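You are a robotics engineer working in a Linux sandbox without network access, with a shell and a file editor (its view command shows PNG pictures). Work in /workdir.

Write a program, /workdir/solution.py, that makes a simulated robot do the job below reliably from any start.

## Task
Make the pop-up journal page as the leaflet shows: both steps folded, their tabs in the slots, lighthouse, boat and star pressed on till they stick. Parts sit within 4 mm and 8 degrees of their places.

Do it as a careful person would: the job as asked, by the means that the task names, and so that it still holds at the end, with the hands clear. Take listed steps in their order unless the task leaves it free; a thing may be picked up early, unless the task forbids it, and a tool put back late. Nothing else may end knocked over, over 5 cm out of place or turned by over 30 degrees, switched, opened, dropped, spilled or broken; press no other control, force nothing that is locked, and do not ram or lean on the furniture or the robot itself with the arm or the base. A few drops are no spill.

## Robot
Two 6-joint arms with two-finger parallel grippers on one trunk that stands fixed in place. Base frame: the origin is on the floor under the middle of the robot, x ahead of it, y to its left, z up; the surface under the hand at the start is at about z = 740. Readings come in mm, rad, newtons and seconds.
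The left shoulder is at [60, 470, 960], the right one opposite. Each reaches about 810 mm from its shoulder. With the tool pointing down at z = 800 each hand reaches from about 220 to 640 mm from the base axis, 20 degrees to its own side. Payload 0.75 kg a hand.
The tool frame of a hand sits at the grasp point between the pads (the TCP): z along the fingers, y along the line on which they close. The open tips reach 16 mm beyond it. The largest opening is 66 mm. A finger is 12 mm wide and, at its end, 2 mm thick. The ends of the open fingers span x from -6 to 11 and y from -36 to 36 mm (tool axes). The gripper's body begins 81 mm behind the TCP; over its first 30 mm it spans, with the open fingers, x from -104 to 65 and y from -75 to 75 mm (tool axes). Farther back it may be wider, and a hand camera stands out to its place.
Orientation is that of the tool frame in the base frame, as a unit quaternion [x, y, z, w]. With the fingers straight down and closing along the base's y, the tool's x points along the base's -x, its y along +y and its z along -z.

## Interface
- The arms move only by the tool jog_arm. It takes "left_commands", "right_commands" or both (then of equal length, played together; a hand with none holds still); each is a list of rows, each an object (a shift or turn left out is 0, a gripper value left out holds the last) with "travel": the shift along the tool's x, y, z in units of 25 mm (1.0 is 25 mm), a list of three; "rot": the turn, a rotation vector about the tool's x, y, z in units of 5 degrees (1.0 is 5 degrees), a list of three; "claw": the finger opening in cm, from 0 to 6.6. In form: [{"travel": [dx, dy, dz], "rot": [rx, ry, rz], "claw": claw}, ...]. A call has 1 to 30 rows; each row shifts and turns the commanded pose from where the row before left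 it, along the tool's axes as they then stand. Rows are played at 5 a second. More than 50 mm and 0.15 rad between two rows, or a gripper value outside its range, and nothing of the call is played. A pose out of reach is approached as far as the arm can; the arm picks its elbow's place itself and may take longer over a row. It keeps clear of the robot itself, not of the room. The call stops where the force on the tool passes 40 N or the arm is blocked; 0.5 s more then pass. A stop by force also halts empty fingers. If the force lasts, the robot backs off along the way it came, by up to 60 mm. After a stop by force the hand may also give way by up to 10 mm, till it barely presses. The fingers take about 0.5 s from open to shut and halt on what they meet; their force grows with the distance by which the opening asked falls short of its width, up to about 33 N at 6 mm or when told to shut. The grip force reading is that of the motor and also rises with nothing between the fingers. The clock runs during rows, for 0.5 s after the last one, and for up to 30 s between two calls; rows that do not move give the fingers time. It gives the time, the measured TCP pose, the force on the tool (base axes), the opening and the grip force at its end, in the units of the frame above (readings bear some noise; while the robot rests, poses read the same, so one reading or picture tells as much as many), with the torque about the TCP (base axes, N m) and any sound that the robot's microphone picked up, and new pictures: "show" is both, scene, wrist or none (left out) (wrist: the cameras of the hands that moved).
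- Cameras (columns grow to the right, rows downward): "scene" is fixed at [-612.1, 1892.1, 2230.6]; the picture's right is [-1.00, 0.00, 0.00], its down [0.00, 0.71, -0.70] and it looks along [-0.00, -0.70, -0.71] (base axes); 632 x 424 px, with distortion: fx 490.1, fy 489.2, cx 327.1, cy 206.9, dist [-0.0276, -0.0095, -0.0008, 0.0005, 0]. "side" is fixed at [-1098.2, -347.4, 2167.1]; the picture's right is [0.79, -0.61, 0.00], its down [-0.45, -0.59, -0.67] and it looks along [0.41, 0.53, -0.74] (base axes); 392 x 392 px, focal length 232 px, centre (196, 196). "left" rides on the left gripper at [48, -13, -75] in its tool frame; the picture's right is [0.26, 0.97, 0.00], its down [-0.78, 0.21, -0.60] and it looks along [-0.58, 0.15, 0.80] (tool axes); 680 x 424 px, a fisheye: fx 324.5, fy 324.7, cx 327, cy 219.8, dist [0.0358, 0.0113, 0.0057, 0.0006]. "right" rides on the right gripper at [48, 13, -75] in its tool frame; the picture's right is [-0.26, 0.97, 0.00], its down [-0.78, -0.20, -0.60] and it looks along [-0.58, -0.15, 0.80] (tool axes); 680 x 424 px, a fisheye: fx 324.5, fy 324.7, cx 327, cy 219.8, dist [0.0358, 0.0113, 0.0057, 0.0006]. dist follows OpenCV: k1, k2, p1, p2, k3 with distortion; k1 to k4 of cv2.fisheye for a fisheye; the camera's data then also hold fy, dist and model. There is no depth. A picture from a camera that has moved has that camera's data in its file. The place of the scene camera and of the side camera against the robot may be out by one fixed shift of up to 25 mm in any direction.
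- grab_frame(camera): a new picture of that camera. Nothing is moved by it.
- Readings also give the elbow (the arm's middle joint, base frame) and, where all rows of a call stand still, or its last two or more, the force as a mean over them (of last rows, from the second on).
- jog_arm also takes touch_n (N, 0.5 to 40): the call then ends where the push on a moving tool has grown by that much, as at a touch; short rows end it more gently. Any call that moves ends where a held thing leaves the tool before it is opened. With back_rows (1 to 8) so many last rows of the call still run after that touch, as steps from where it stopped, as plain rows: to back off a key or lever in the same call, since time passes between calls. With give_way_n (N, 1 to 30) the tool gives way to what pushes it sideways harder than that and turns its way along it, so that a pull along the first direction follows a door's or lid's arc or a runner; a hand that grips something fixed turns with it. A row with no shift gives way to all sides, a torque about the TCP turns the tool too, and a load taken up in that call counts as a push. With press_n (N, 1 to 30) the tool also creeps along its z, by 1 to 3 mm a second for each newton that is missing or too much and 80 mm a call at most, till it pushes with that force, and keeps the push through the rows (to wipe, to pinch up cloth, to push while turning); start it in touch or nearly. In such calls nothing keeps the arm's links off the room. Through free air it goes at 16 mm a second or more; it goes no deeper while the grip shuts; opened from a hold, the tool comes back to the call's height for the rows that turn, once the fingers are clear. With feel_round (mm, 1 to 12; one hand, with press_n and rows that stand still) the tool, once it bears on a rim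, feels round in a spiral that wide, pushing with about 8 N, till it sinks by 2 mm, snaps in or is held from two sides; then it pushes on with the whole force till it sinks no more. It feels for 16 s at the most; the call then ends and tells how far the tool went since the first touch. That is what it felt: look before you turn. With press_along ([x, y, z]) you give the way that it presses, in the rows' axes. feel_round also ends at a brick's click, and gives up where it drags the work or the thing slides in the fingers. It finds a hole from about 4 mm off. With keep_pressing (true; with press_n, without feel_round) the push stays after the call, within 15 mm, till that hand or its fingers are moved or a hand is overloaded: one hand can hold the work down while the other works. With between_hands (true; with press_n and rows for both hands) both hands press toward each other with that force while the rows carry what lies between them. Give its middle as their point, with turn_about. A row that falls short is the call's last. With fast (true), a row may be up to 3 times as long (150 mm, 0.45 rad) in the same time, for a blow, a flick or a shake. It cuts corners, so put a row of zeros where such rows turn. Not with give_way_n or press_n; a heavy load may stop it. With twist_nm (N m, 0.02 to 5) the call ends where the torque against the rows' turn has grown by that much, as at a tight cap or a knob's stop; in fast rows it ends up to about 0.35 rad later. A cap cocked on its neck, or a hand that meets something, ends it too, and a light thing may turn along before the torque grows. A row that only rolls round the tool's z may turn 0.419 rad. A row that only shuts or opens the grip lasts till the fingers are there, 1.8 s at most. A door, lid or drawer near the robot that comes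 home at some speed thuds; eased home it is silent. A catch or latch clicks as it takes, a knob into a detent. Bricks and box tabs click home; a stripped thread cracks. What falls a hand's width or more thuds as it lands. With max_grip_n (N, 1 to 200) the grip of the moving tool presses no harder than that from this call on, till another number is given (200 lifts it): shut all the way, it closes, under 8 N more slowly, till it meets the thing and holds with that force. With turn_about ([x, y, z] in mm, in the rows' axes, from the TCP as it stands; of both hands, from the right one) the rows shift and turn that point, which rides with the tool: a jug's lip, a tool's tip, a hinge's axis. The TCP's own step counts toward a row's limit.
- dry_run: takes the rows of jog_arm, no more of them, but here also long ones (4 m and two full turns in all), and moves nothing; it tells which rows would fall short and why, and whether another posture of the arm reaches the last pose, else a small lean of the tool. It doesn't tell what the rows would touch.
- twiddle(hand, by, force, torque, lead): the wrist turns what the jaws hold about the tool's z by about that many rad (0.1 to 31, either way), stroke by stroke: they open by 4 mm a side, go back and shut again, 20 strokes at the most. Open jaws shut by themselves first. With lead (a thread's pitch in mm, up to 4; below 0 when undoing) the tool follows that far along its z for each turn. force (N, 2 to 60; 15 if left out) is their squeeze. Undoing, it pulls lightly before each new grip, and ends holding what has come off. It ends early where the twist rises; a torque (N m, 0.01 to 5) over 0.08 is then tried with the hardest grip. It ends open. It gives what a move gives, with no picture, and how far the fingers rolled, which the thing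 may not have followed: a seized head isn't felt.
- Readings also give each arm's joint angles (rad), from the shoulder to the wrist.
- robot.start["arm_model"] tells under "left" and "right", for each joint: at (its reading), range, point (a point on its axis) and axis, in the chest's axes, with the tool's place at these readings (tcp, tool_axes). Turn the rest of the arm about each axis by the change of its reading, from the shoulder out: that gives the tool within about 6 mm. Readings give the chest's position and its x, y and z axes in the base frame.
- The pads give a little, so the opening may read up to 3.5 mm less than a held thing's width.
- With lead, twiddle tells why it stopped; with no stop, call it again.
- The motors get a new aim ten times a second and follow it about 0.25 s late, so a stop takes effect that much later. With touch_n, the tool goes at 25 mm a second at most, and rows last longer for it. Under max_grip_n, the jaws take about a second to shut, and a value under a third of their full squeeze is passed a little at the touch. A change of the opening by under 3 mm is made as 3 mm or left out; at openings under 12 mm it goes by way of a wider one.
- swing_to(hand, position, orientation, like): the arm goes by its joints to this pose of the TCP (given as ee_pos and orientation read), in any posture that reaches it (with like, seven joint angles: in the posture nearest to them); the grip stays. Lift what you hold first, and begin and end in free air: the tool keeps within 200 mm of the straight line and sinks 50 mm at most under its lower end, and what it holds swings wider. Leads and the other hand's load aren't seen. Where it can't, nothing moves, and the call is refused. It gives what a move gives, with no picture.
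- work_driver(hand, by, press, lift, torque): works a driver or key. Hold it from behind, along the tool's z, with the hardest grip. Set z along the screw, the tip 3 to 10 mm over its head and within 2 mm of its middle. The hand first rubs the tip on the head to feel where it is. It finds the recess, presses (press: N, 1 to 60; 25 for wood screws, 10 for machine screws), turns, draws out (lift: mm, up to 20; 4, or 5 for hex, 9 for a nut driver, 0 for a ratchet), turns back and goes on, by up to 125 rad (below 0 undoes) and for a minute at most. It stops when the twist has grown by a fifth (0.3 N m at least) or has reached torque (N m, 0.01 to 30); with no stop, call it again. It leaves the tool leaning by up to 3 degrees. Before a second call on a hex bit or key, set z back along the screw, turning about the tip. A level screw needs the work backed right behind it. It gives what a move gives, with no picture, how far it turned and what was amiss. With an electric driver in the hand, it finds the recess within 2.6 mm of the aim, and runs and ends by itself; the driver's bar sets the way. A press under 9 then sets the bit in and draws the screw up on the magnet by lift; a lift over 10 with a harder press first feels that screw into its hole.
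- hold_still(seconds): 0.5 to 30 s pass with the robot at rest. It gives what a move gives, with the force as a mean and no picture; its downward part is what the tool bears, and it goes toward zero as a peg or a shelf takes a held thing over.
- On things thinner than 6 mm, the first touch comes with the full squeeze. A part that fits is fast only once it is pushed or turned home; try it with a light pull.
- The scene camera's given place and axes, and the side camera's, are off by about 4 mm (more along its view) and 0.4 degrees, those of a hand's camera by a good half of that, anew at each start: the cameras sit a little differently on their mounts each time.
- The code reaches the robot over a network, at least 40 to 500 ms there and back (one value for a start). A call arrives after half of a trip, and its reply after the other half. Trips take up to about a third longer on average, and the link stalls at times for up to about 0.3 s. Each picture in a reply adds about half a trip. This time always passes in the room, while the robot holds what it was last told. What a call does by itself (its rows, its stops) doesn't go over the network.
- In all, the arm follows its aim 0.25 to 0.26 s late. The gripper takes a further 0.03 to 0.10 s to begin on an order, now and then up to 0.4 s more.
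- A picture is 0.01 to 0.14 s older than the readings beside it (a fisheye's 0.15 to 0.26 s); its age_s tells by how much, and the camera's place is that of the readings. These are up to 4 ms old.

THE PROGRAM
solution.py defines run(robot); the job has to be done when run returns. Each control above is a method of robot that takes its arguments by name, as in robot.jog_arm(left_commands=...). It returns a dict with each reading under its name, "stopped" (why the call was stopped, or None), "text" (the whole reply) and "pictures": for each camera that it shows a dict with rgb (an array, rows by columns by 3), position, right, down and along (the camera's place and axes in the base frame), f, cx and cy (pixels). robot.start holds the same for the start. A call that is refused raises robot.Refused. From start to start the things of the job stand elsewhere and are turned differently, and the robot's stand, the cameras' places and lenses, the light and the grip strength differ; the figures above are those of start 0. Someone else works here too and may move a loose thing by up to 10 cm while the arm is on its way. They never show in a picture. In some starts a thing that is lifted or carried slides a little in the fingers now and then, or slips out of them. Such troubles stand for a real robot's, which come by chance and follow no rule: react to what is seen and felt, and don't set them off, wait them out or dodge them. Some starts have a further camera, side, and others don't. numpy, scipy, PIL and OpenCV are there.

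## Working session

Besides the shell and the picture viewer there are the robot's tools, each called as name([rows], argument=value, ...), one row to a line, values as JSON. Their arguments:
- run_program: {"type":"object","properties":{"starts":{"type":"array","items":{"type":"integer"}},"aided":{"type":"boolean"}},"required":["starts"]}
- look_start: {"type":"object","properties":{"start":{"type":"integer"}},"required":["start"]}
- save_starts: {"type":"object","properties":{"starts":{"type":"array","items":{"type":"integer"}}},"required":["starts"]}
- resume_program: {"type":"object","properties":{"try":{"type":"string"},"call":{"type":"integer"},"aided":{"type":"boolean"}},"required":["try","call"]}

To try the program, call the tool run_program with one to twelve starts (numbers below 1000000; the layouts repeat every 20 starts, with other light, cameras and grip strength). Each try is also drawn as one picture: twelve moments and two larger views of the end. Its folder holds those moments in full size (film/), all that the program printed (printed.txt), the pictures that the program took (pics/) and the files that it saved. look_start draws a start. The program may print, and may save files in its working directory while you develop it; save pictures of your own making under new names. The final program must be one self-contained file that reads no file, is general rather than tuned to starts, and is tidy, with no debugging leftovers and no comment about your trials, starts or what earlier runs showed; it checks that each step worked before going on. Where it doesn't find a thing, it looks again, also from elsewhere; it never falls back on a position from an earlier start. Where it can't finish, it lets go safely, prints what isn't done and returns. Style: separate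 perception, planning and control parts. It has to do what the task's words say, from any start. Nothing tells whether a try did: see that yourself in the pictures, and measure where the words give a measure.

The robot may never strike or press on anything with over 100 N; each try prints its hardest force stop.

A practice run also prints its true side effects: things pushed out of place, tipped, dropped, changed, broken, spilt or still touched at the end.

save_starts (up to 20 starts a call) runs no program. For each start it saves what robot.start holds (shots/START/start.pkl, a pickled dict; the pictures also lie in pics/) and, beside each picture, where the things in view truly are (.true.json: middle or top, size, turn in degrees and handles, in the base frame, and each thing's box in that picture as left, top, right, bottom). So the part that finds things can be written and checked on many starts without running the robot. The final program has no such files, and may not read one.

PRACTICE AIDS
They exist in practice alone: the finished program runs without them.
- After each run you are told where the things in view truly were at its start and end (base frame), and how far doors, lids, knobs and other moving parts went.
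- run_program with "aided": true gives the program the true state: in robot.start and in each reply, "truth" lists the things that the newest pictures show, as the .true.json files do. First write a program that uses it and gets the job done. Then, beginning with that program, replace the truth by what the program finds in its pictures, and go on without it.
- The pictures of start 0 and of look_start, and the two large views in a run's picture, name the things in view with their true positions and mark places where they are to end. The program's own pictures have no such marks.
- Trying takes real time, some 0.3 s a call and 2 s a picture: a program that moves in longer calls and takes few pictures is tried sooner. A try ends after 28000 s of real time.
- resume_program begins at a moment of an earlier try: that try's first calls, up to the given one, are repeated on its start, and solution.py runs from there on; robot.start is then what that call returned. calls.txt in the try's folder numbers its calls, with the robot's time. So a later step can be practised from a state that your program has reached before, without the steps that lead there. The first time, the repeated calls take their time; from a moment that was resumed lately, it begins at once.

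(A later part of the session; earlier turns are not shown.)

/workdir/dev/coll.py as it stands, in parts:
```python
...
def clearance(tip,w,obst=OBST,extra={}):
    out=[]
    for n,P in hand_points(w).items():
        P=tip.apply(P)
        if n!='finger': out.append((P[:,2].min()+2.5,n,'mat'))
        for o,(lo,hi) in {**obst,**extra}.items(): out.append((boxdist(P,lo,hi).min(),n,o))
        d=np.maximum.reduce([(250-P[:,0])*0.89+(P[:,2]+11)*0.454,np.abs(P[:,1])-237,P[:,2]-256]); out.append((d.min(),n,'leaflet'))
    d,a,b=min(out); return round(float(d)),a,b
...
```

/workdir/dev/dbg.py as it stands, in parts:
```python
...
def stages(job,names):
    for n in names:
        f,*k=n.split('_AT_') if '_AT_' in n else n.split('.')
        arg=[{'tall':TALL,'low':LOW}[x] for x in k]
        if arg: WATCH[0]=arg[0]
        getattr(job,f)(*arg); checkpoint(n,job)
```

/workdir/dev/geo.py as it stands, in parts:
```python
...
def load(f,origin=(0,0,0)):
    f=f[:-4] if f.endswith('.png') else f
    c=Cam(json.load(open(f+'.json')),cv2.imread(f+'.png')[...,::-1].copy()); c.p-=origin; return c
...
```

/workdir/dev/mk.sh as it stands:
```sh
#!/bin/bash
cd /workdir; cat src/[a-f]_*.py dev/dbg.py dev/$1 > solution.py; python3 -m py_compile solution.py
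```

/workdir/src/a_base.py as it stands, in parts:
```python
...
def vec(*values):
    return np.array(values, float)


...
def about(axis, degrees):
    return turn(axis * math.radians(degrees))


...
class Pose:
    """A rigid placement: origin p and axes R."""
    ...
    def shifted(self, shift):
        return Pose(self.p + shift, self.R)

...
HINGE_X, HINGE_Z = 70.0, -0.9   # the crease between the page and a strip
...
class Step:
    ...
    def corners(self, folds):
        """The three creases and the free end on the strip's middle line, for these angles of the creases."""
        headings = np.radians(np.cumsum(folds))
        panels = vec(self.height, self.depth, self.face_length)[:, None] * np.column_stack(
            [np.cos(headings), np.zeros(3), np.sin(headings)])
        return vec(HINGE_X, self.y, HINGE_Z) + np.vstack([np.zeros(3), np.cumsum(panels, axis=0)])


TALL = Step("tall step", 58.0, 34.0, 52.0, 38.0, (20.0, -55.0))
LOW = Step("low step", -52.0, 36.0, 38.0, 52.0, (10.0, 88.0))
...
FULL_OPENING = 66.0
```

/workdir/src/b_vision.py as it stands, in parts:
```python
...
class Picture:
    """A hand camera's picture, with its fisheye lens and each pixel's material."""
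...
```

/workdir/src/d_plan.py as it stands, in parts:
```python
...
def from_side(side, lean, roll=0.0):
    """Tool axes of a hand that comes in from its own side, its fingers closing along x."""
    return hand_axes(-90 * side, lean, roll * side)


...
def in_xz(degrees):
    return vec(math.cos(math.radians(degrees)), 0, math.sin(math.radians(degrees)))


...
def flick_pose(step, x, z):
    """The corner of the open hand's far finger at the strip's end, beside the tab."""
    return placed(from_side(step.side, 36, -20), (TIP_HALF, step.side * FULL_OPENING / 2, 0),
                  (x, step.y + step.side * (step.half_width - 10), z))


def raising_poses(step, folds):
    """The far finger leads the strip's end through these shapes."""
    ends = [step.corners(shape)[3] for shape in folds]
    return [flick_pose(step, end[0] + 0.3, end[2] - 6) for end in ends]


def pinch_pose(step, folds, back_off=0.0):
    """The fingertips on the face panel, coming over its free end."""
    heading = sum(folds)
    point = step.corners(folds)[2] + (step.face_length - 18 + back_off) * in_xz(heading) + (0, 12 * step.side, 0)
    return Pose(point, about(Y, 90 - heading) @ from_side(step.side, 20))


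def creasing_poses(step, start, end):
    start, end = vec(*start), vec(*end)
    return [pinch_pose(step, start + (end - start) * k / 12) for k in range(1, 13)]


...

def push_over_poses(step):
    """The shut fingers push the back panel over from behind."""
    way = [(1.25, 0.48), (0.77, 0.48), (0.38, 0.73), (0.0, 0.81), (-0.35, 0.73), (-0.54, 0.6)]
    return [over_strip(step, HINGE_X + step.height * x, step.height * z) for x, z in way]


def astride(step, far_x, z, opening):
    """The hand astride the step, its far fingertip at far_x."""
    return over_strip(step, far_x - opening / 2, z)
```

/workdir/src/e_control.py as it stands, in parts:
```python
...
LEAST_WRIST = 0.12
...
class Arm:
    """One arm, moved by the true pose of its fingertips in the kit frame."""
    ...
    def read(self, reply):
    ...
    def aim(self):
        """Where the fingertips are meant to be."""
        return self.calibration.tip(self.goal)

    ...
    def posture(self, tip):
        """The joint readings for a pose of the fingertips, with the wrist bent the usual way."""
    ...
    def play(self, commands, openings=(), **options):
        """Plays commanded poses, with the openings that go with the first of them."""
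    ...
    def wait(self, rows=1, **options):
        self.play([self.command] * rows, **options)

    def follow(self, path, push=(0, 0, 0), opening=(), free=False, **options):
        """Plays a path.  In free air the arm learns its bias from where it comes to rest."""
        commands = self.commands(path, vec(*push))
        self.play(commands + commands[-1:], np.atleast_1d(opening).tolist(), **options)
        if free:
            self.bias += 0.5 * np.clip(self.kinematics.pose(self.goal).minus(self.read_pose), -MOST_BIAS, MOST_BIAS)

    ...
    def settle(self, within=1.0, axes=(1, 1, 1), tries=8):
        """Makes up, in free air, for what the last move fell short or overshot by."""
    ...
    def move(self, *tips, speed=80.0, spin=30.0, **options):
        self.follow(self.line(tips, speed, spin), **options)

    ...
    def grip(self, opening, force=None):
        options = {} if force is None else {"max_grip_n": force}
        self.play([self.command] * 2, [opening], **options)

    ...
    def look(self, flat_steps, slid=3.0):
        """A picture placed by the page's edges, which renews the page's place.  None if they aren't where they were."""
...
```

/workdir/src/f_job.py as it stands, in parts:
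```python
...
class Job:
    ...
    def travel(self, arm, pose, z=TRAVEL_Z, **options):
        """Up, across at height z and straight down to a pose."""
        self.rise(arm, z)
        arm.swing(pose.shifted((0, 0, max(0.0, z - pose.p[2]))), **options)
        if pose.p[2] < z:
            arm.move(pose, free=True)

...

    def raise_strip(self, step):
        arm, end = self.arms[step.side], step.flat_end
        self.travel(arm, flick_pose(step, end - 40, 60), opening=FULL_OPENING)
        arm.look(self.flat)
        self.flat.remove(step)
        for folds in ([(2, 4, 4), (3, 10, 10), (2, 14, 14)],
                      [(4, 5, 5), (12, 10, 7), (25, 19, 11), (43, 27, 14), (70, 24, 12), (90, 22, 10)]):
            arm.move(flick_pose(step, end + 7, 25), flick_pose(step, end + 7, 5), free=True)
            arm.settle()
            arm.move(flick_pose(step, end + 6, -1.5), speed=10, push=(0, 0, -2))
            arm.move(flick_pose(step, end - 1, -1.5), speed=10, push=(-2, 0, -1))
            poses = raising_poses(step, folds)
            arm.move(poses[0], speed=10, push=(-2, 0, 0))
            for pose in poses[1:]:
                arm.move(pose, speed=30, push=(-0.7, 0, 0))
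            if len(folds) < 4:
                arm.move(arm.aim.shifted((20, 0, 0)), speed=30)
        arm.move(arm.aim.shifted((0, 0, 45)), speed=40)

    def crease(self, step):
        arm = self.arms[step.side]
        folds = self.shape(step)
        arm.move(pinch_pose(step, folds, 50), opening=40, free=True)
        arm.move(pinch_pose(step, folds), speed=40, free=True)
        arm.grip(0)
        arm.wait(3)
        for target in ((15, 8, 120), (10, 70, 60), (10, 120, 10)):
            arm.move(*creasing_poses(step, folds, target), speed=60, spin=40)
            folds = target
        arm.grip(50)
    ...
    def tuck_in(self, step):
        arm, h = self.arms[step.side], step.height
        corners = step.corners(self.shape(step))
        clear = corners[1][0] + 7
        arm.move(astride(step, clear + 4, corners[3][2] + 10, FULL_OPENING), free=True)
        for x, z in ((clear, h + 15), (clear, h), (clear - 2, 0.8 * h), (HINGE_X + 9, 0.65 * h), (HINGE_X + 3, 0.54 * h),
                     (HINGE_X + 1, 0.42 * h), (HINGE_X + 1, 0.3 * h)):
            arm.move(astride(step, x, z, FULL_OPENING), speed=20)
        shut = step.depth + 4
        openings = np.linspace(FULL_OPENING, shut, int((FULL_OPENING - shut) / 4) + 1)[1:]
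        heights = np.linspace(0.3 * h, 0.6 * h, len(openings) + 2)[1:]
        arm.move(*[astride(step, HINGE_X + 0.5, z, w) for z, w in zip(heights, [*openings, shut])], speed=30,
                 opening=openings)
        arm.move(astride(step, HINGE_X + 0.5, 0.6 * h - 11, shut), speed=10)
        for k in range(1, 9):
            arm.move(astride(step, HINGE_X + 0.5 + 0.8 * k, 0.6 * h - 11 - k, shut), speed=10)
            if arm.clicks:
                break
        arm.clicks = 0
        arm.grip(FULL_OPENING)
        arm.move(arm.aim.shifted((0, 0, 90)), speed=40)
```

```bash
cd /workdir && cat runs/030_start0/notes.txt | cut -c1-200; cat dev/e22.py; sed -n '/^def body/,$p' runs/026_start0/solution.py
```

```text
#3 calibrate:56 l [32 329 250] m [2.3 -0.5 0.4] w 66.0 pg252,30,0
#4 survey:47 r [62 -21 204] m [1.7 -0.7 3.8] w 66.0 pg252,30,0
#5 survey:48 r [62 -21 204] m [1.8 -0.6 3.8] w 66.0 pg252,30,0
 look 232 page moved [-18.9 8.1 -0.8] [0.2] fit off [-0 0 -0] [-0 -0 -0]
#6 calibrate:60 r [20 -57 122] m [0.4 3.2 2.2] w 66.0 pg252,30,0
#7 calibrate:61 r [20 -57 122] m [0.3 3.1 2.2] w 66.0 pg252,30,0
 look 247 page moved [2.9 5.2 0.5] [-4.5] fit off [-0.1 -0 -0 ] [0 -0 -0]
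#8 calibrate:60 r [101 -90 99] m [0.6 0.1 -0.8] w 66.0 pg252,30,0
#9 calibrate:61 r [101 -90 99] m [0.6 -0 -0.8] w 66.0 pg252,30,0
 look 260 page moved [-4.7 -0.2 3.5] [0.5] fit off [0 -0.1 -0 ] [0 0 0]
#10 calibrate:60 r [171 -82 57] m [1 -1.6 -2.8] w 66.0 pg252,30,0
#11 calibrate:61 r [171 -81 57] m [1.2 -1.5 -2.7] w 66.0 pg252,30,0
 look 211 page moved [1.9 -1.6 0.6] [-0.3] fit off [0.1 0 -0.2] [0 -0 0]
#12 calibrate:64 r [170 -80 163] m [-0.4 0.3 -1.7] w 66.0 pg252,30,0
#13 calibrate:64 r [32 -328 254] m [1.6 2 3.9] w 66.0 pg252,30,0
#14 survey:47 l [58 18 202] m [-2.5 -1.7 2 ] w 66.0 pg252,30,0
#15 survey:48 l [58 18 202] m [-2.5 -1.8 2 ] w 66.0 pg252,30,0
 look 225 page moved [-0.6 0.5 1.5] [0] fit off [-0 -0 0] [0 -0 0]
#16 calibrate:60 l [21 59 120] m [1.4 -1 0.3] w 66.0 pg252,30,0
#17 calibrate:61 l [21 59 120] m [1.3 -0.9 0.4] w 66.0 pg252,30,0
 look 251 page moved [0.4 -1.2 0.5] [1.1] fit off [-0 0 -0] [-0 -0 0]
#18 calibrate:60 l [103 91 100] m [2.5 1.5 -0.3] w 66.0 pg252,30,0
#19 calibrate:61 l [102 92 100] m [2.4 1.5 -0.3] w 66.0 pg252,30,0
 look 260 page moved [0.4 3.3 1.9] [0.4] fit off [-0 0.1 -0 ] [-0 0 -0]
#20 calibrate:60 l [172 80 61] m [1.6 0.1 0.7] w 66.0 pg252,30,0
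#21 calibrate:61 l [172 80 61] m [1.9 0 0.8] w 66.0 pg252,30,0
 look 210 page moved [0.3 -0.1 -0.3] [-0] fit off [0 -0 -0.1] [-0.1 -0 -0 ]
#22 calibrate:64 l [171 82 163] m [1.6 1.5 -1.8] w 66.0 pg252,30,0
#23 calibrate:64 l [29 331 249] m [-1.3 0.5 -0.8] w 66.0 pg252,30,0
checkpoint calibrate 23
#24 hold:70 r [-6 -51 165] m [-1.9 1.3 -0.3] w 66.0 pg252,30,0 [0 0 0] tab [213 -0.7]
#25 hold:70 r [-4 -55 72] m [-0.1 -2.5 -1.1] w 66.0 pg252,30,0 [0 0 0] tab [213 -0.7]
#26 hold:71 r [-4 -55 71] m [-0.1 -3.1 -1.5] w 66.0 pg252,30,0 [0 0 0] tab [213 -0.7]
#27 hold:71 r [-4 -55 71] m [-0.1 -3.3 -1.6] w 66.0 pg252,30,0 [0 0 0] tab [213 -0.7]
 look 270 page moved [3.2 -1.2 -2.5] [-0.6] fit off [0 -0 -0.1] [0 -0 0]
#28 hold:72 r [-2 -53 25] m [1.6 -0.6 14.5] w 0.0 pg252,30,0 [0 0 0] tab [213 -0.7]
~~~~~~~~~~~~~~^^^^^^
 File "solution.py", line 916, in hold
 arm.move(pose.shifted((0, 0, 8)), opening=0, free=True)
 ~~~~~~~~^^^^^^^^^^^^^^^^^^^^^^^^^^^^^^^^^^^^^^^^^^^^^^^
 File "solution.py", line 790, in move
 self.follow(self.line(tips, speed, spin), **options)
 ~~~~~~~~~~~^^^^^^^^^^^^^^^^^^^^^^^^^^^^^^^^^^^^^^^^^
 File "solution.py", line 769, in follow
 self.play(commands + commands[-1:], np.atleast_1d(opening).tolist(), **options)
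 ~~~~~~~~~^^^^^^^^^^^^^^^^^^^^^^^^^^^^^^^^^^^^^^^^^^^^^^^^^^^^^^^^^^^^^^^^^^^^^^
 File "solution.py", line 1017, in play
 try: _play(a,commands,openings,**o)
 ~~~~~^^^^^^^^^^^^^^^^^^^^^^^^^
 File "solution.py", line 752, in play
 raise Trouble(f"the {self.hand} arm was stopped: {reason}")
<run_path>.Trouble: the right arm was stopped: row 4 (row 4: the arm would meet the robot's body; short by 12.0 mm and 0.017 rad)

def body(robot):
    arms=restore('028_start0','round',robot); L,R=arms['left'],arms['right']
    def st(tag): sst(L,tag); note('       ',part(L,STAR),L.force)
    def ori(p): return hand_pose((0,0,0),-90,90-p,-90).R
    def way(a): return vec(0,math.cos(math.radians(a)),math.sin(math.radians(a)))
    T=vec(149,250.5,28.3); p=32
    L.grip(0,4); L.wait(6)
    L.move(*[placed(ori(p),(0,0,-9),T+46*(way(a)-Y)) for a in (10,20,32)],speed=15)
    L.grip(0,15); L.move(L.aim.shifted((0,0,30)),speed=30); st('up')
    F=vec(-33,61.5-29,0.5)
    def held(p,a,w=0,z=0): return placed(ori(p),(0,w/2,-8.6),F+58*way(a)+(0,0,z))
    L.move(held(43,48,0,40).shifted((0,150,30)),held(43,48,0,15),free=True); L.settle(); st('over')
    L.move(held(43,45),held(43,40),speed=15); st('touch')
    checkpoint('touch',robot,arms)
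    L.move(held(43,38,12),speed=30,opening=12); st('open')
    for a in (28,18,9): L.move(held(43,a,12),speed=15); st('down')
    checkpoint('down',robot,arms)
    def heel(p,w,dy=0,z=0.5): return placed(ori(p),(0,w/2,0),F+(0,52+dy,z))
    for p,w in ((55,20),(70,28),(80,32)): L.move(heel(p,w,(p-43)/8),speed=20,spin=15,opening=w); st('turn')
    L.move(heel(91,32,6,0.5),speed=20,spin=15); L.follow([L.goal]*3,push=(0,0,-6)); st('pin')
    L.move(L.aim.shifted((0,6,0)),speed=40,opening=44,push=(0,0,-6)); st('peel')
    L.move(L.aim.shifted((0,0,40)),speed=20); st('up')
    checkpoint('laid',robot,arms)
def body(robot):
    arms=restore('024_start0','sheared',robot); L,R=arms['left'],arms['right']
    def st(tag): sst(L,tag); note('       ',part(L,LH),L.force)
    def at(x,z,y=61): return hand_pose((x,y,z),-90,10)
    R.move(R.aim.shifted((0,0,15)),speed=15); R.move(hand_pose((40,-110,30),90,45),free=True)
    L.move(at(38,62),speed=15); st('upright')
    ws=(30,36,42,48,54,60)
    L.move(*[at(25+w/2,62) for w in ws],speed=20,opening=ws); st('wide')
    L.move(at(54,40),at(52,27),speed=20); st('down'); shot(R)
    checkpoint('astride',robot,arms)
    L.move(at(51,27),at(50,27),at(49,27),speed=10,opening=(56,52,48)); st('close')
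    for f in (3,6,10,15,22,40):
        L.grip(0,f); L.wait(10); st('squeeze%d'%f)
        L.grip(54); st('   open')
        if f in (3,6,10): checkpoint('sq%d'%f,robot,arms)
    shot(R)
    L.move(at(50.5,110),speed=30); st('up'); shot(R)
    checkpoint('pressed',robot,arms)
```

```bash
cd /workdir && cat > dev/lib.py <<'EOF'
import glob,pickle
exec(''.join(open(f).read() for f in sorted(glob.glob('/workdir/src/[a-f]_*.py'))))
def save(f,im): cv2.imwrite(f,np.ascontiguousarray(im[...,::-1]))
exec(open('/workdir/dev/dbg.py').read()); exec(open('/workdir/dev/coll.py').read())
np.set_printoptions(precision=2, suppress=True, linewidth=200)
LAYOUTS={0:(252,30),2:(352,30),6:(302,-20),9:(252,-70),13:(352,-20),11:(302,30),12:(252,-20)}
def fake_arm(h,centre,z=750.8):
    class Rb: start=pickle.load(open('/workdir/shots/0/start.pkl','rb'))
    return Arm(Rb,h,Pose((*centre,z)))
def pics_of(run):
    out=pickle.load(open(glob.glob(f'/workdir/runs/{run}*/pics.pkl')[0],'rb'))
    for e in out:
        e['pic']=Picture(e['data']); e['pic'].pose=Pose(*e['pose'])
    return out
EOF
cat > dev/t12.py <<'EOF'
exec(open('/workdir/dev/lib.py').read())
def pp(step,folds,lean,back_off=0):
    heading = sum(folds)
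    point = step.corners(folds)[2] + (step.face_length - 18 + back_off) * in_xz(heading) + (0, 12 * step.side, 0)
    return Pose(point, about(Y, 90 - heading) @ from_side(step.side, lean))
for st,h in((TALL,'left'),(LOW,'right')):
  for lean in(-10,0,5,10,20,50):
    row=[]
    for k,c in LAYOUTS.items():
        a=fake_arm(h,c); q5=[];q3=[];cl=[]
        W=[(50,12,7),(15,8,120),(3,118,8)]
        for s,e in zip(W,W[1:]):
            for t in np.linspace(0,1,9):
                f=vec(*s)+(vec(*e)-vec(*s))*t
                q=a.posture(pp(st,f,lean)); q5.append(0 if q is None else q[4]); q3.append(9 if q is None else q[2]); cl.append(clearance(pp(st,f,lean),1))
        row.append('%.2f/%.2f'%(min(q5),min(q3)))
    print(st.name,lean,*row,min(cl))
EOF
python3 dev/t12.py
```

```text
tall step -10 0.97/0.77 0.00/0.77 0.00/0.70 0.00/0.47 0.00/0.59 0.00/0.58 0.00/0.51 (39, 'rail', 'mat')
tall step 0 0.73/1.01 0.00/0.75 0.00/0.76 0.00/0.67 0.00/0.64 0.71/0.59 0.83/0.63 (45, 'rail', 'mat')
tall step 5 0.61/1.11 0.00/0.54 0.00/0.63 0.00/0.58 0.00/0.81 0.59/0.76 0.70/0.80 (43, 'rail', 'mat')
tall step 10 0.49/1.20 0.00/0.72 0.56/0.45 0.68/0.48 0.00/0.65 0.46/0.89 0.58/0.94 (41, 'rail', 'mat')
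tall step 20 0.25/1.37 0.21/0.70 0.30/0.84 0.42/0.89 0.00/0.65 0.21/1.10 0.33/1.16 (34, 'cam', 'lighthouse')
tall step 50 0.00/1.76 0.00/1.28 0.46/1.41 0.00/1.48 0.00/1.13 0.54/1.54 0.00/1.63 (-5, 'wrist', 'lighthouse')
low step -10 0.00/0.69 0.00/0.70 0.00/0.47 0.89/1.06 0.00/0.64 0.00/0.54 0.99/0.72 (33, 'rail', 'mat')
low step 0 0.85/0.55 0.00/0.47 0.72/0.54 0.65/1.23 0.00/0.67 0.00/0.66 0.74/0.98 (38, 'rail', 'mat')
low step 5 0.72/0.75 0.00/0.70 0.60/0.73 0.53/1.31 0.00/0.46 0.00/0.54 0.62/1.08 (37, 'rail', 'mat')
low step 10 0.59/0.90 0.00/0.54 0.48/0.87 0.41/1.38 0.00/0.67 0.00/0.74 0.50/1.18 (35, 'rail', 'mat')
low step 20 0.34/1.14 0.00/0.59 0.22/1.09 0.20/1.52 0.23/0.69 0.32/0.82 0.26/1.35 (28, 'cam', 'boat')
low step 50 0.00/1.62 0.00/1.12 0.53/1.54 0.00/1.86 0.00/1.28 0.44/1.40 0.00/1.76 (-2, 'wrist', 'boat')
```

```bash
cd /workdir && cat > dev/t12.py <<'EOF'
exec(open('/workdir/dev/lib.py').read())
def pp(step,folds,lean,back_off=0):
    heading = sum(folds)
    point = step.corners(folds)[2] + (step.face_length - 18 + back_off) * in_xz(heading) + (0, 12 * step.side, 0)
    return Pose(point, about(Y, 90 - heading) @ from_side(step.side, lean))
LEAST_ELBOW=0.05; LEAST_WRIST=0
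print(fake_arm('left',(252,30)).kinematics.limits.T)
for st,h in((TALL,'left'),(LOW,'right')):
  for k in (0,2,13,9):
   a=fake_arm(h,LAYOUTS[k])
   for lean in(10,20,30):
        W=[(50,12,7),(15,8,120),(3,118,8)]; row=[]
        P=[pp(st,W[0],lean,50)]+[pp(st,vec(*s)+(vec(*e)-vec(*s))*t,lean) for s,e in zip(W,W[1:]) for t in np.linspace(0,1,5)[int(s!=W[0]):]]
        for p in P:
            q=a.posture(p); row.append('     -      ' if q is None else '%.1f,%4.1f,%.1f'%(q[2],q[3],q[4]))
        print(st.name[0],'%2d'%k,lean,*row)
EOF
python3 dev/t12.py
```

```text
[[-3.05 -1.82  0.03 -3.05 -1.83 -3.05]
 [ 3.05  1.22  3.11  3.05  2.2   3.05]]
t  0 10 1.0, 0.4,1.6 1.2, 0.4,1.4 1.5, 0.2,1.0 1.7,-0.2,0.7 1.9,-1.0,0.5 2.0,-1.7,0.7 2.0,-1.6,0.7 2.0,-1.5,0.6 2.0,-1.3,0.6 2.0,-1.3,0.6
t  0 20 1.2, 0.5,1.4 1.4, 0.5,1.3 1.6, 0.4,0.9 1.9, 0.1,0.5 2.0,-1.3,0.3 2.1,-2.1,0.6 2.1,-2.0,0.6 2.2,-1.9,0.5 2.2,-1.8,0.4 2.2,-1.7,0.4
t  0 30 1.4, 0.7,1.3 1.5, 0.7,1.1 1.7, 0.6,0.8 2.0, 0.6,0.3 2.1,-2.7,0.2 2.2,-2.6,0.7 2.2,-2.6,0.6 2.2,-2.5,0.5 2.3,-2.5,0.4 2.3,-2.5,0.4
t  2 10      -            -       1.0, 0.2,1.3 1.4,-0.1,0.8 1.6,-0.7,0.5 1.8,-1.8,0.6 1.8,-1.6,0.5 1.8,-1.4,0.5 1.8,-1.3,0.5 1.8,-1.2,0.5
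t  2 20      -       0.7, 0.5,1.6 1.2, 0.3,1.1 1.5, 0.2,0.6 1.8,-0.7,0.2 1.9,-2.3,0.5 1.9,-2.1,0.4 1.9,-2.0,0.3 1.9,-1.8,0.3 1.9,-1.6,0.2
t  2 30 0.7, 0.6,1.6 0.9, 0.6,1.4 1.3, 0.6,1.0 1.6, 0.6,0.5 1.8, 1.6,0.1 2.0,-2.9,0.5 2.0,-2.9,0.4 2.0,-2.9,0.3 2.0,-2.9,0.2 2.0,-2.9,0.2
t 13 10      -            -       0.7, 0.2,1.4 1.1,-0.1,0.9 1.4,-0.7,0.6 1.6,-1.5,0.6 1.6,-1.4,0.6 1.6,-1.2,0.6 1.6,-1.1,0.6 1.6,-1.0,0.5
t 13 20      -            -       0.9, 0.3,1.2 1.3, 0.1,0.7 1.6,-0.6,0.3 1.7,-2.0,0.5 1.7,-1.8,0.4 1.7,-1.6,0.4 1.8,-1.4,0.3 1.8,-1.3,0.3
t 13 30      -       0.7, 0.6,1.5 1.1, 0.5,1.0 1.4, 0.4,0.6 1.7, 0.1,0.1 1.8,-2.6,0.4 1.8,-2.6,0.3 1.8,-2.5,0.3 1.9,-2.4,0.2 1.9,-2.4,0.2
t  9 10      -       0.5, 0.4,1.7 1.0, 0.1,1.2 1.3,-0.2,0.9 1.5,-0.8,0.7 1.6,-1.4,0.8 1.6,-1.3,0.7 1.6,-1.2,0.7 1.6,-1.1,0.7 1.6,-1.0,0.7
t  9 20 0.6, 0.5,1.6 0.9, 0.5,1.4 1.2, 0.3,1.0 1.5,-0.0,0.6 1.7,-0.9,0.4 1.7,-1.7,0.6 1.8,-1.6,0.6 1.8,-1.5,0.5 1.8,-1.3,0.5 1.8,-1.2,0.5
t  9 30 1.0, 0.6,1.3 1.1, 0.7,1.2 1.4, 0.5,0.8 1.6, 0.3,0.4 1.8,-1.4,0.2 1.9,-2.2,0.5 1.9,-2.1,0.5 1.9,-2.0,0.4 1.9,-1.9,0.4 1.9,-1.8,0.3
l  0 10 0.7, 0.4,1.7 0.9, 0.4,1.5 1.2, 0.2,1.1 1.5,-0.2,0.8 1.6,-0.8,0.6 1.7,-1.5,0.7 1.7,-1.4,0.7 1.8,-1.3,0.7 1.8,-1.1,0.7 1.8,-1.1,0.7
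l  0 20 1.0, 0.5,1.4 1.1, 0.5,1.3 1.4, 0.3,0.9 1.6,-0.0,0.5 1.8,-1.0,0.3 1.9,-1.9,0.6 1.9,-1.8,0.5 1.9,-1.6,0.5 1.9,-1.5,0.5 1.9,-1.4,0.5
l  0 30 1.2, 0.7,1.2 1.3, 0.7,1.1 1.5, 0.6,0.7 1.7, 0.4,0.3 1.9,-1.9,0.1 2.0,-2.4,0.6 2.0,-2.3,0.5 2.0,-2.2,0.4 2.0,-2.1,0.4 2.1,-2.1,0.4
l  2 10      -            -       0.5, 0.2,1.5 1.1,-0.1,0.9 1.3,-0.6,0.6 1.5,-1.5,0.6 1.5,-1.3,0.6 1.5,-1.2,0.6 1.6,-1.1,0.6 1.6,-1.0,0.6
l  2 20      -            -       0.9, 0.3,1.2 1.2, 0.1,0.7 1.5,-0.6,0.3 1.6,-1.9,0.4 1.7,-1.7,0.4 1.7,-1.5,0.4 1.7,-1.4,0.4 1.7,-1.2,0.3
l  2 30      -       0.7, 0.6,1.4 1.1, 0.5,1.0 1.4, 0.4,0.6 1.6,-0.0,0.1 1.7,-2.6,0.4 1.7,-2.5,0.3 1.8,-2.3,0.2 1.8,-2.2,0.2 1.8,-2.2,0.2
l 13 10      -            -       0.9, 0.2,1.3 1.3,-0.1,0.8 1.6,-0.7,0.5 1.7,-1.7,0.6 1.7,-1.5,0.5 1.8,-1.4,0.5 1.8,-1.2,0.5 1.8,-1.1,0.5
l 13 20      -       0.7, 0.5,1.6 1.1, 0.3,1.1 1.4, 0.2,0.6 1.7,-0.7,0.2 1.8,-2.2,0.5 1.8,-2.0,0.4 1.9,-1.8,0.3 1.9,-1.7,0.3 1.9,-1.5,0.3
l 13 30 0.7, 0.6,1.5 0.9, 0.6,1.4 1.3, 0.6,1.0 1.6, 0.6,0.5 1.8, 1.4,0.1 1.9,-2.8,0.5 1.9,-2.8,0.4 1.9,-2.8,0.3 2.0,-2.7,0.2 2.0,-2.7,0.2
l  9 10 1.2, 0.4,1.5 1.4, 0.4,1.3 1.6, 0.2,1.0 1.9,-0.2,0.6 2.0,-1.1,0.4 2.1,-1.9,0.7 2.1,-1.7,0.6 2.2,-1.6,0.6 2.2,-1.5,0.6 2.2,-1.4,0.5
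l  9 20 1.4, 0.5,1.3 1.5, 0.5,1.2 1.7, 0.4,0.8 2.0, 0.2,0.4 2.1,-1.7,0.2 2.2,-2.3,0.7 2.2,-2.2,0.6 2.3,-2.1,0.5 2.3,-2.0,0.4 2.3,-1.9,0.4
l  9 30 1.5, 0.7,1.2 1.7, 0.7,1.1 1.9, 0.7,0.7 2.1, 0.9,0.3      -       2.3,-2.8,0.7 2.3,-2.7,0.6 2.4,-2.7,0.5 2.4,-2.6,0.5 2.4,-2.6,0.4
```

```bash
cd /workdir && python3 - <<'EOF'
import re
p='src/d_plan.py'; s=open(p).read()
s=s.replace("about(Y, 90 - heading) @ from_side(step.side, 20))","about(Y, 90 - heading) @ from_side(step.side, 10))")
open(p,'w').write(s)
p='src/e_control.py'; s=open(p).read()
s=s.replace('''    def follow(self, path, push=(0, 0, 0), opening=(), free=False, **options):
        """Plays a path.  In free air the arm learns its bias from where it comes to rest."""
        commands = self.commands(path, vec(*push))
        self.play(commands + commands[-1:], np.atleast_1d(opening).tolist(), **options)
''','''    def follow(self, path, push=(0, 0, 0), opening=None, evenly=False, free=False, **options):
        """Plays a path, going to an opening at once or evenly along it.

        In free air the arm learns its bias from where it comes to rest.
        """
        commands, openings = self.commands(path, vec(*push)), [] if opening is None else [opening]
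        if evenly:
            openings = np.linspace(min(self.opening, FULL_OPENING), opening, len(path) + 1)[1:].tolist()
        self.play(commands + commands[-1:], openings, **options)
''')
open(p,'w').write(s)
p='src/f_job.py'; s=open(p).read()
a=s.index("    def raise_strip"); b=s.index("    def push_over")
s=s[:a]+'''    def raise_strip(self, step):
        arm, end = self.arms[step.side], step.flat_end
        self.travel(arm, flick_pose(step, end - 40, 60), opening=FULL_OPENING)
        arm.look(self.flat)
        self.flat.remove(step)
        for folds in ([(2, 4, 4), (3, 10, 10), (2, 14, 14)], [(4, 5, 5), (12, 10, 7), (25, 19, 11), (43, 27, 14)]):
            arm.move(flick_pose(step, end + 7, 25), flick_pose(step, end + 7, 5), free=True)
            arm.settle()
            arm.move(flick_pose(step, end + 6, -1.5), speed=10, push=(0, 0, -2))
            arm.move(flick_pose(step, end - 1, -1.5), speed=10, push=(-2, 0, -1))
            poses = raising_poses(step, folds)
            arm.move(poses[0], speed=10, push=(-2, 0, 0))
            for pose in poses[1:]:
                arm.move(pose, speed=30, push=(-0.7, 0, 0))
            if len(folds) < 4:
                arm.move(arm.aim.shifted((20, 0, 0)), speed=30)
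        arm.move(pinch_pose(step, (66, 26, 13)), speed=20, spin=15, opening=16, evenly=True)
        arm.grip(0)
        arm.wait(2)

    def crease(self, step):
        arm, folds = self.arms[step.side], (66, 26, 13)
        for target in ((15, 8, 120), (10, 70, 60), (3, 118, 8)):
            arm.move(*creasing_poses(step, folds, target), speed=60, spin=40)
            folds = target
        arm.grip(50)
        arm.move(pinch_pose(step, folds, 50), speed=40)

'''+s[b:]
a=s.index("        shut = step.depth + 4"); b=s.index("        arm.move(astride(step, HINGE_X + 0.5, 0.6 * h - 11")
s=s[:a]+'''        shut = step.depth + 4
        arm.move(astride(step, HINGE_X + 0.5, 0.6 * h, shut), speed=15, opening=shut, evenly=True)
'''+s[b:]
open(p,'w').write(s)
EOF
cat > dev/g1.py <<'EOF'
Job.shape=true_shape
def body(robot):
    job=Job(robot)
    stages(job,['calibrate']+[f+'.'+s for s in('tall','low') for f in('hold','raise_strip','crease','push_over','tuck_in','unhold')])
EOF
sed -i 's/            arm.park(arm)/XX/' src/f_job.py; dev/mk.sh g1.py
```

```text
(no output)
```

run_program(starts=[0], aided=true)

```text
start 0: the program ran to its end; ended at 291 s after 153 calls; force stops 0; side effects: none; picture: runs/033_start0/film.png
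truly, at the start (base frame, mm): gummed lighthouse cutout middle [302.0, 250.0, 796.0], turned -90.0 degrees; gummed boat cutout middle [300.0, -190.0, 783.0], turned -90.0 degrees; gummed paper star middle [400.0, 250.0, 779.0], turned -90.0 degrees; pop-up page low step back middle [341.0, -22.0, 750.0], turned to 0.1 degrees (shut 90.0, open 0.0); pop-up page middle [252.0, 30.0, 750.0], turned -90.0 degrees; pop-up page low step top middle [386.0, -22.0, 750.0], turned to 0.0 degrees (shut 90.0, open 0.0); pop-up project board middle [330.0, 30.0, 759.0], turned -90.0 degrees; pop-up page tall step back middle [348.0, 88.0, 750.0], turned to 0.1 degrees (shut 90.0, open 0.0); pop-up page low step face middle [431.0, -22.0, 750.0], turned to 0.0 degrees (shut 90.0, open 0.0); pop-up page tall step top middle [393.0, 88.0, 750.0], turned to 0.0 degrees (shut 90.0, open 0.0); pop-up page tall step face middle [438.0, 88.0, 750.0], turned to 0.0 degrees (shut 90.0, open 0.0); cotton cloth middle [498.0, 569.0, 759.0], its own corners [[570.0, 681.0, 755.0], [473.0, 645.0, 741.0], [364.0, 637.0, 741.0], [544.0, 463.0, 741.0]], 31% lying open; pop-up leaflet middle [613.0, 28.0, 873.0], turned -90.0 degrees
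truly, at the end (base frame, mm): gummed lighthouse cutout middle [304.0, 250.0, 796.0], turned -90.0 degrees; gummed boat cutout middle [301.0, -190.0, 783.0], turned -90.0 degrees; gummed paper star middle [401.0, 250.0, 779.0], turned -90.0 degrees; pop-up page low step top middle [298.0, -23.0, 788.0], turned to 94.8 degrees (shut 90.0, open 0.0); pop-up page tall step back middle [346.0, 87.0, 750.0], turned to -0.0 degrees (shut 90.0, open 0.0); pop-up page middle [250.0, 29.0, 750.0], turned -90.0 degrees; pop-up page low step back middle [322.0, -23.0, 769.0], turned to 84.2 degrees (shut 90.0, open 0.0); pop-up page low step face middle [270.0, -23.0, 770.0], turned to 83.8 degrees (shut 90.0, open 0.0); pop-up project board middle [331.0, 30.0, 759.0], turned -90.0 degrees; pop-up page tall step top middle [391.0, 87.0, 750.0], turned to 0.1 degrees (shut 90.0, open 0.0); pop-up page tall step face middle [436.0, 87.0, 751.0], turned to 1.0 degrees (shut 90.0, open 0.0); pop-up leaflet middle [613.0, 28.0, 873.0], turned -90.0 degrees
truly, parts that move: pop-up page low step back turns from 90 (shut) to 0 (open) degrees: 0.1 at the start, 0 to 125.5 on the way, 84.2 at the end; pop-up page low step top turns from 90 (shut) to 0 (open) degrees: 0 at the start, 0 to 111.8 on the way, 94.8 at the end; pop-up page tall step back turns from 90 (shut) to 0 (open) degrees: 0.1 at the start, -0 to 6.6 on the way, -0 at the end; pop-up page low step face turns from 90 (shut) to 0 (open) degrees: 0 at the start, 0 to 121.1 on the way, 83.8 at the end; pop-up page tall step top turns from 90 (shut) to 0 (open) degrees: 0 at the start, -0.2 to 8.1 on the way, 0.1 at the end; pop-up page tall step face turns from 90 (shut) to 0 (open) degrees: 0 at the start, 0 to 5.4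 on the way, 1 at the end
```

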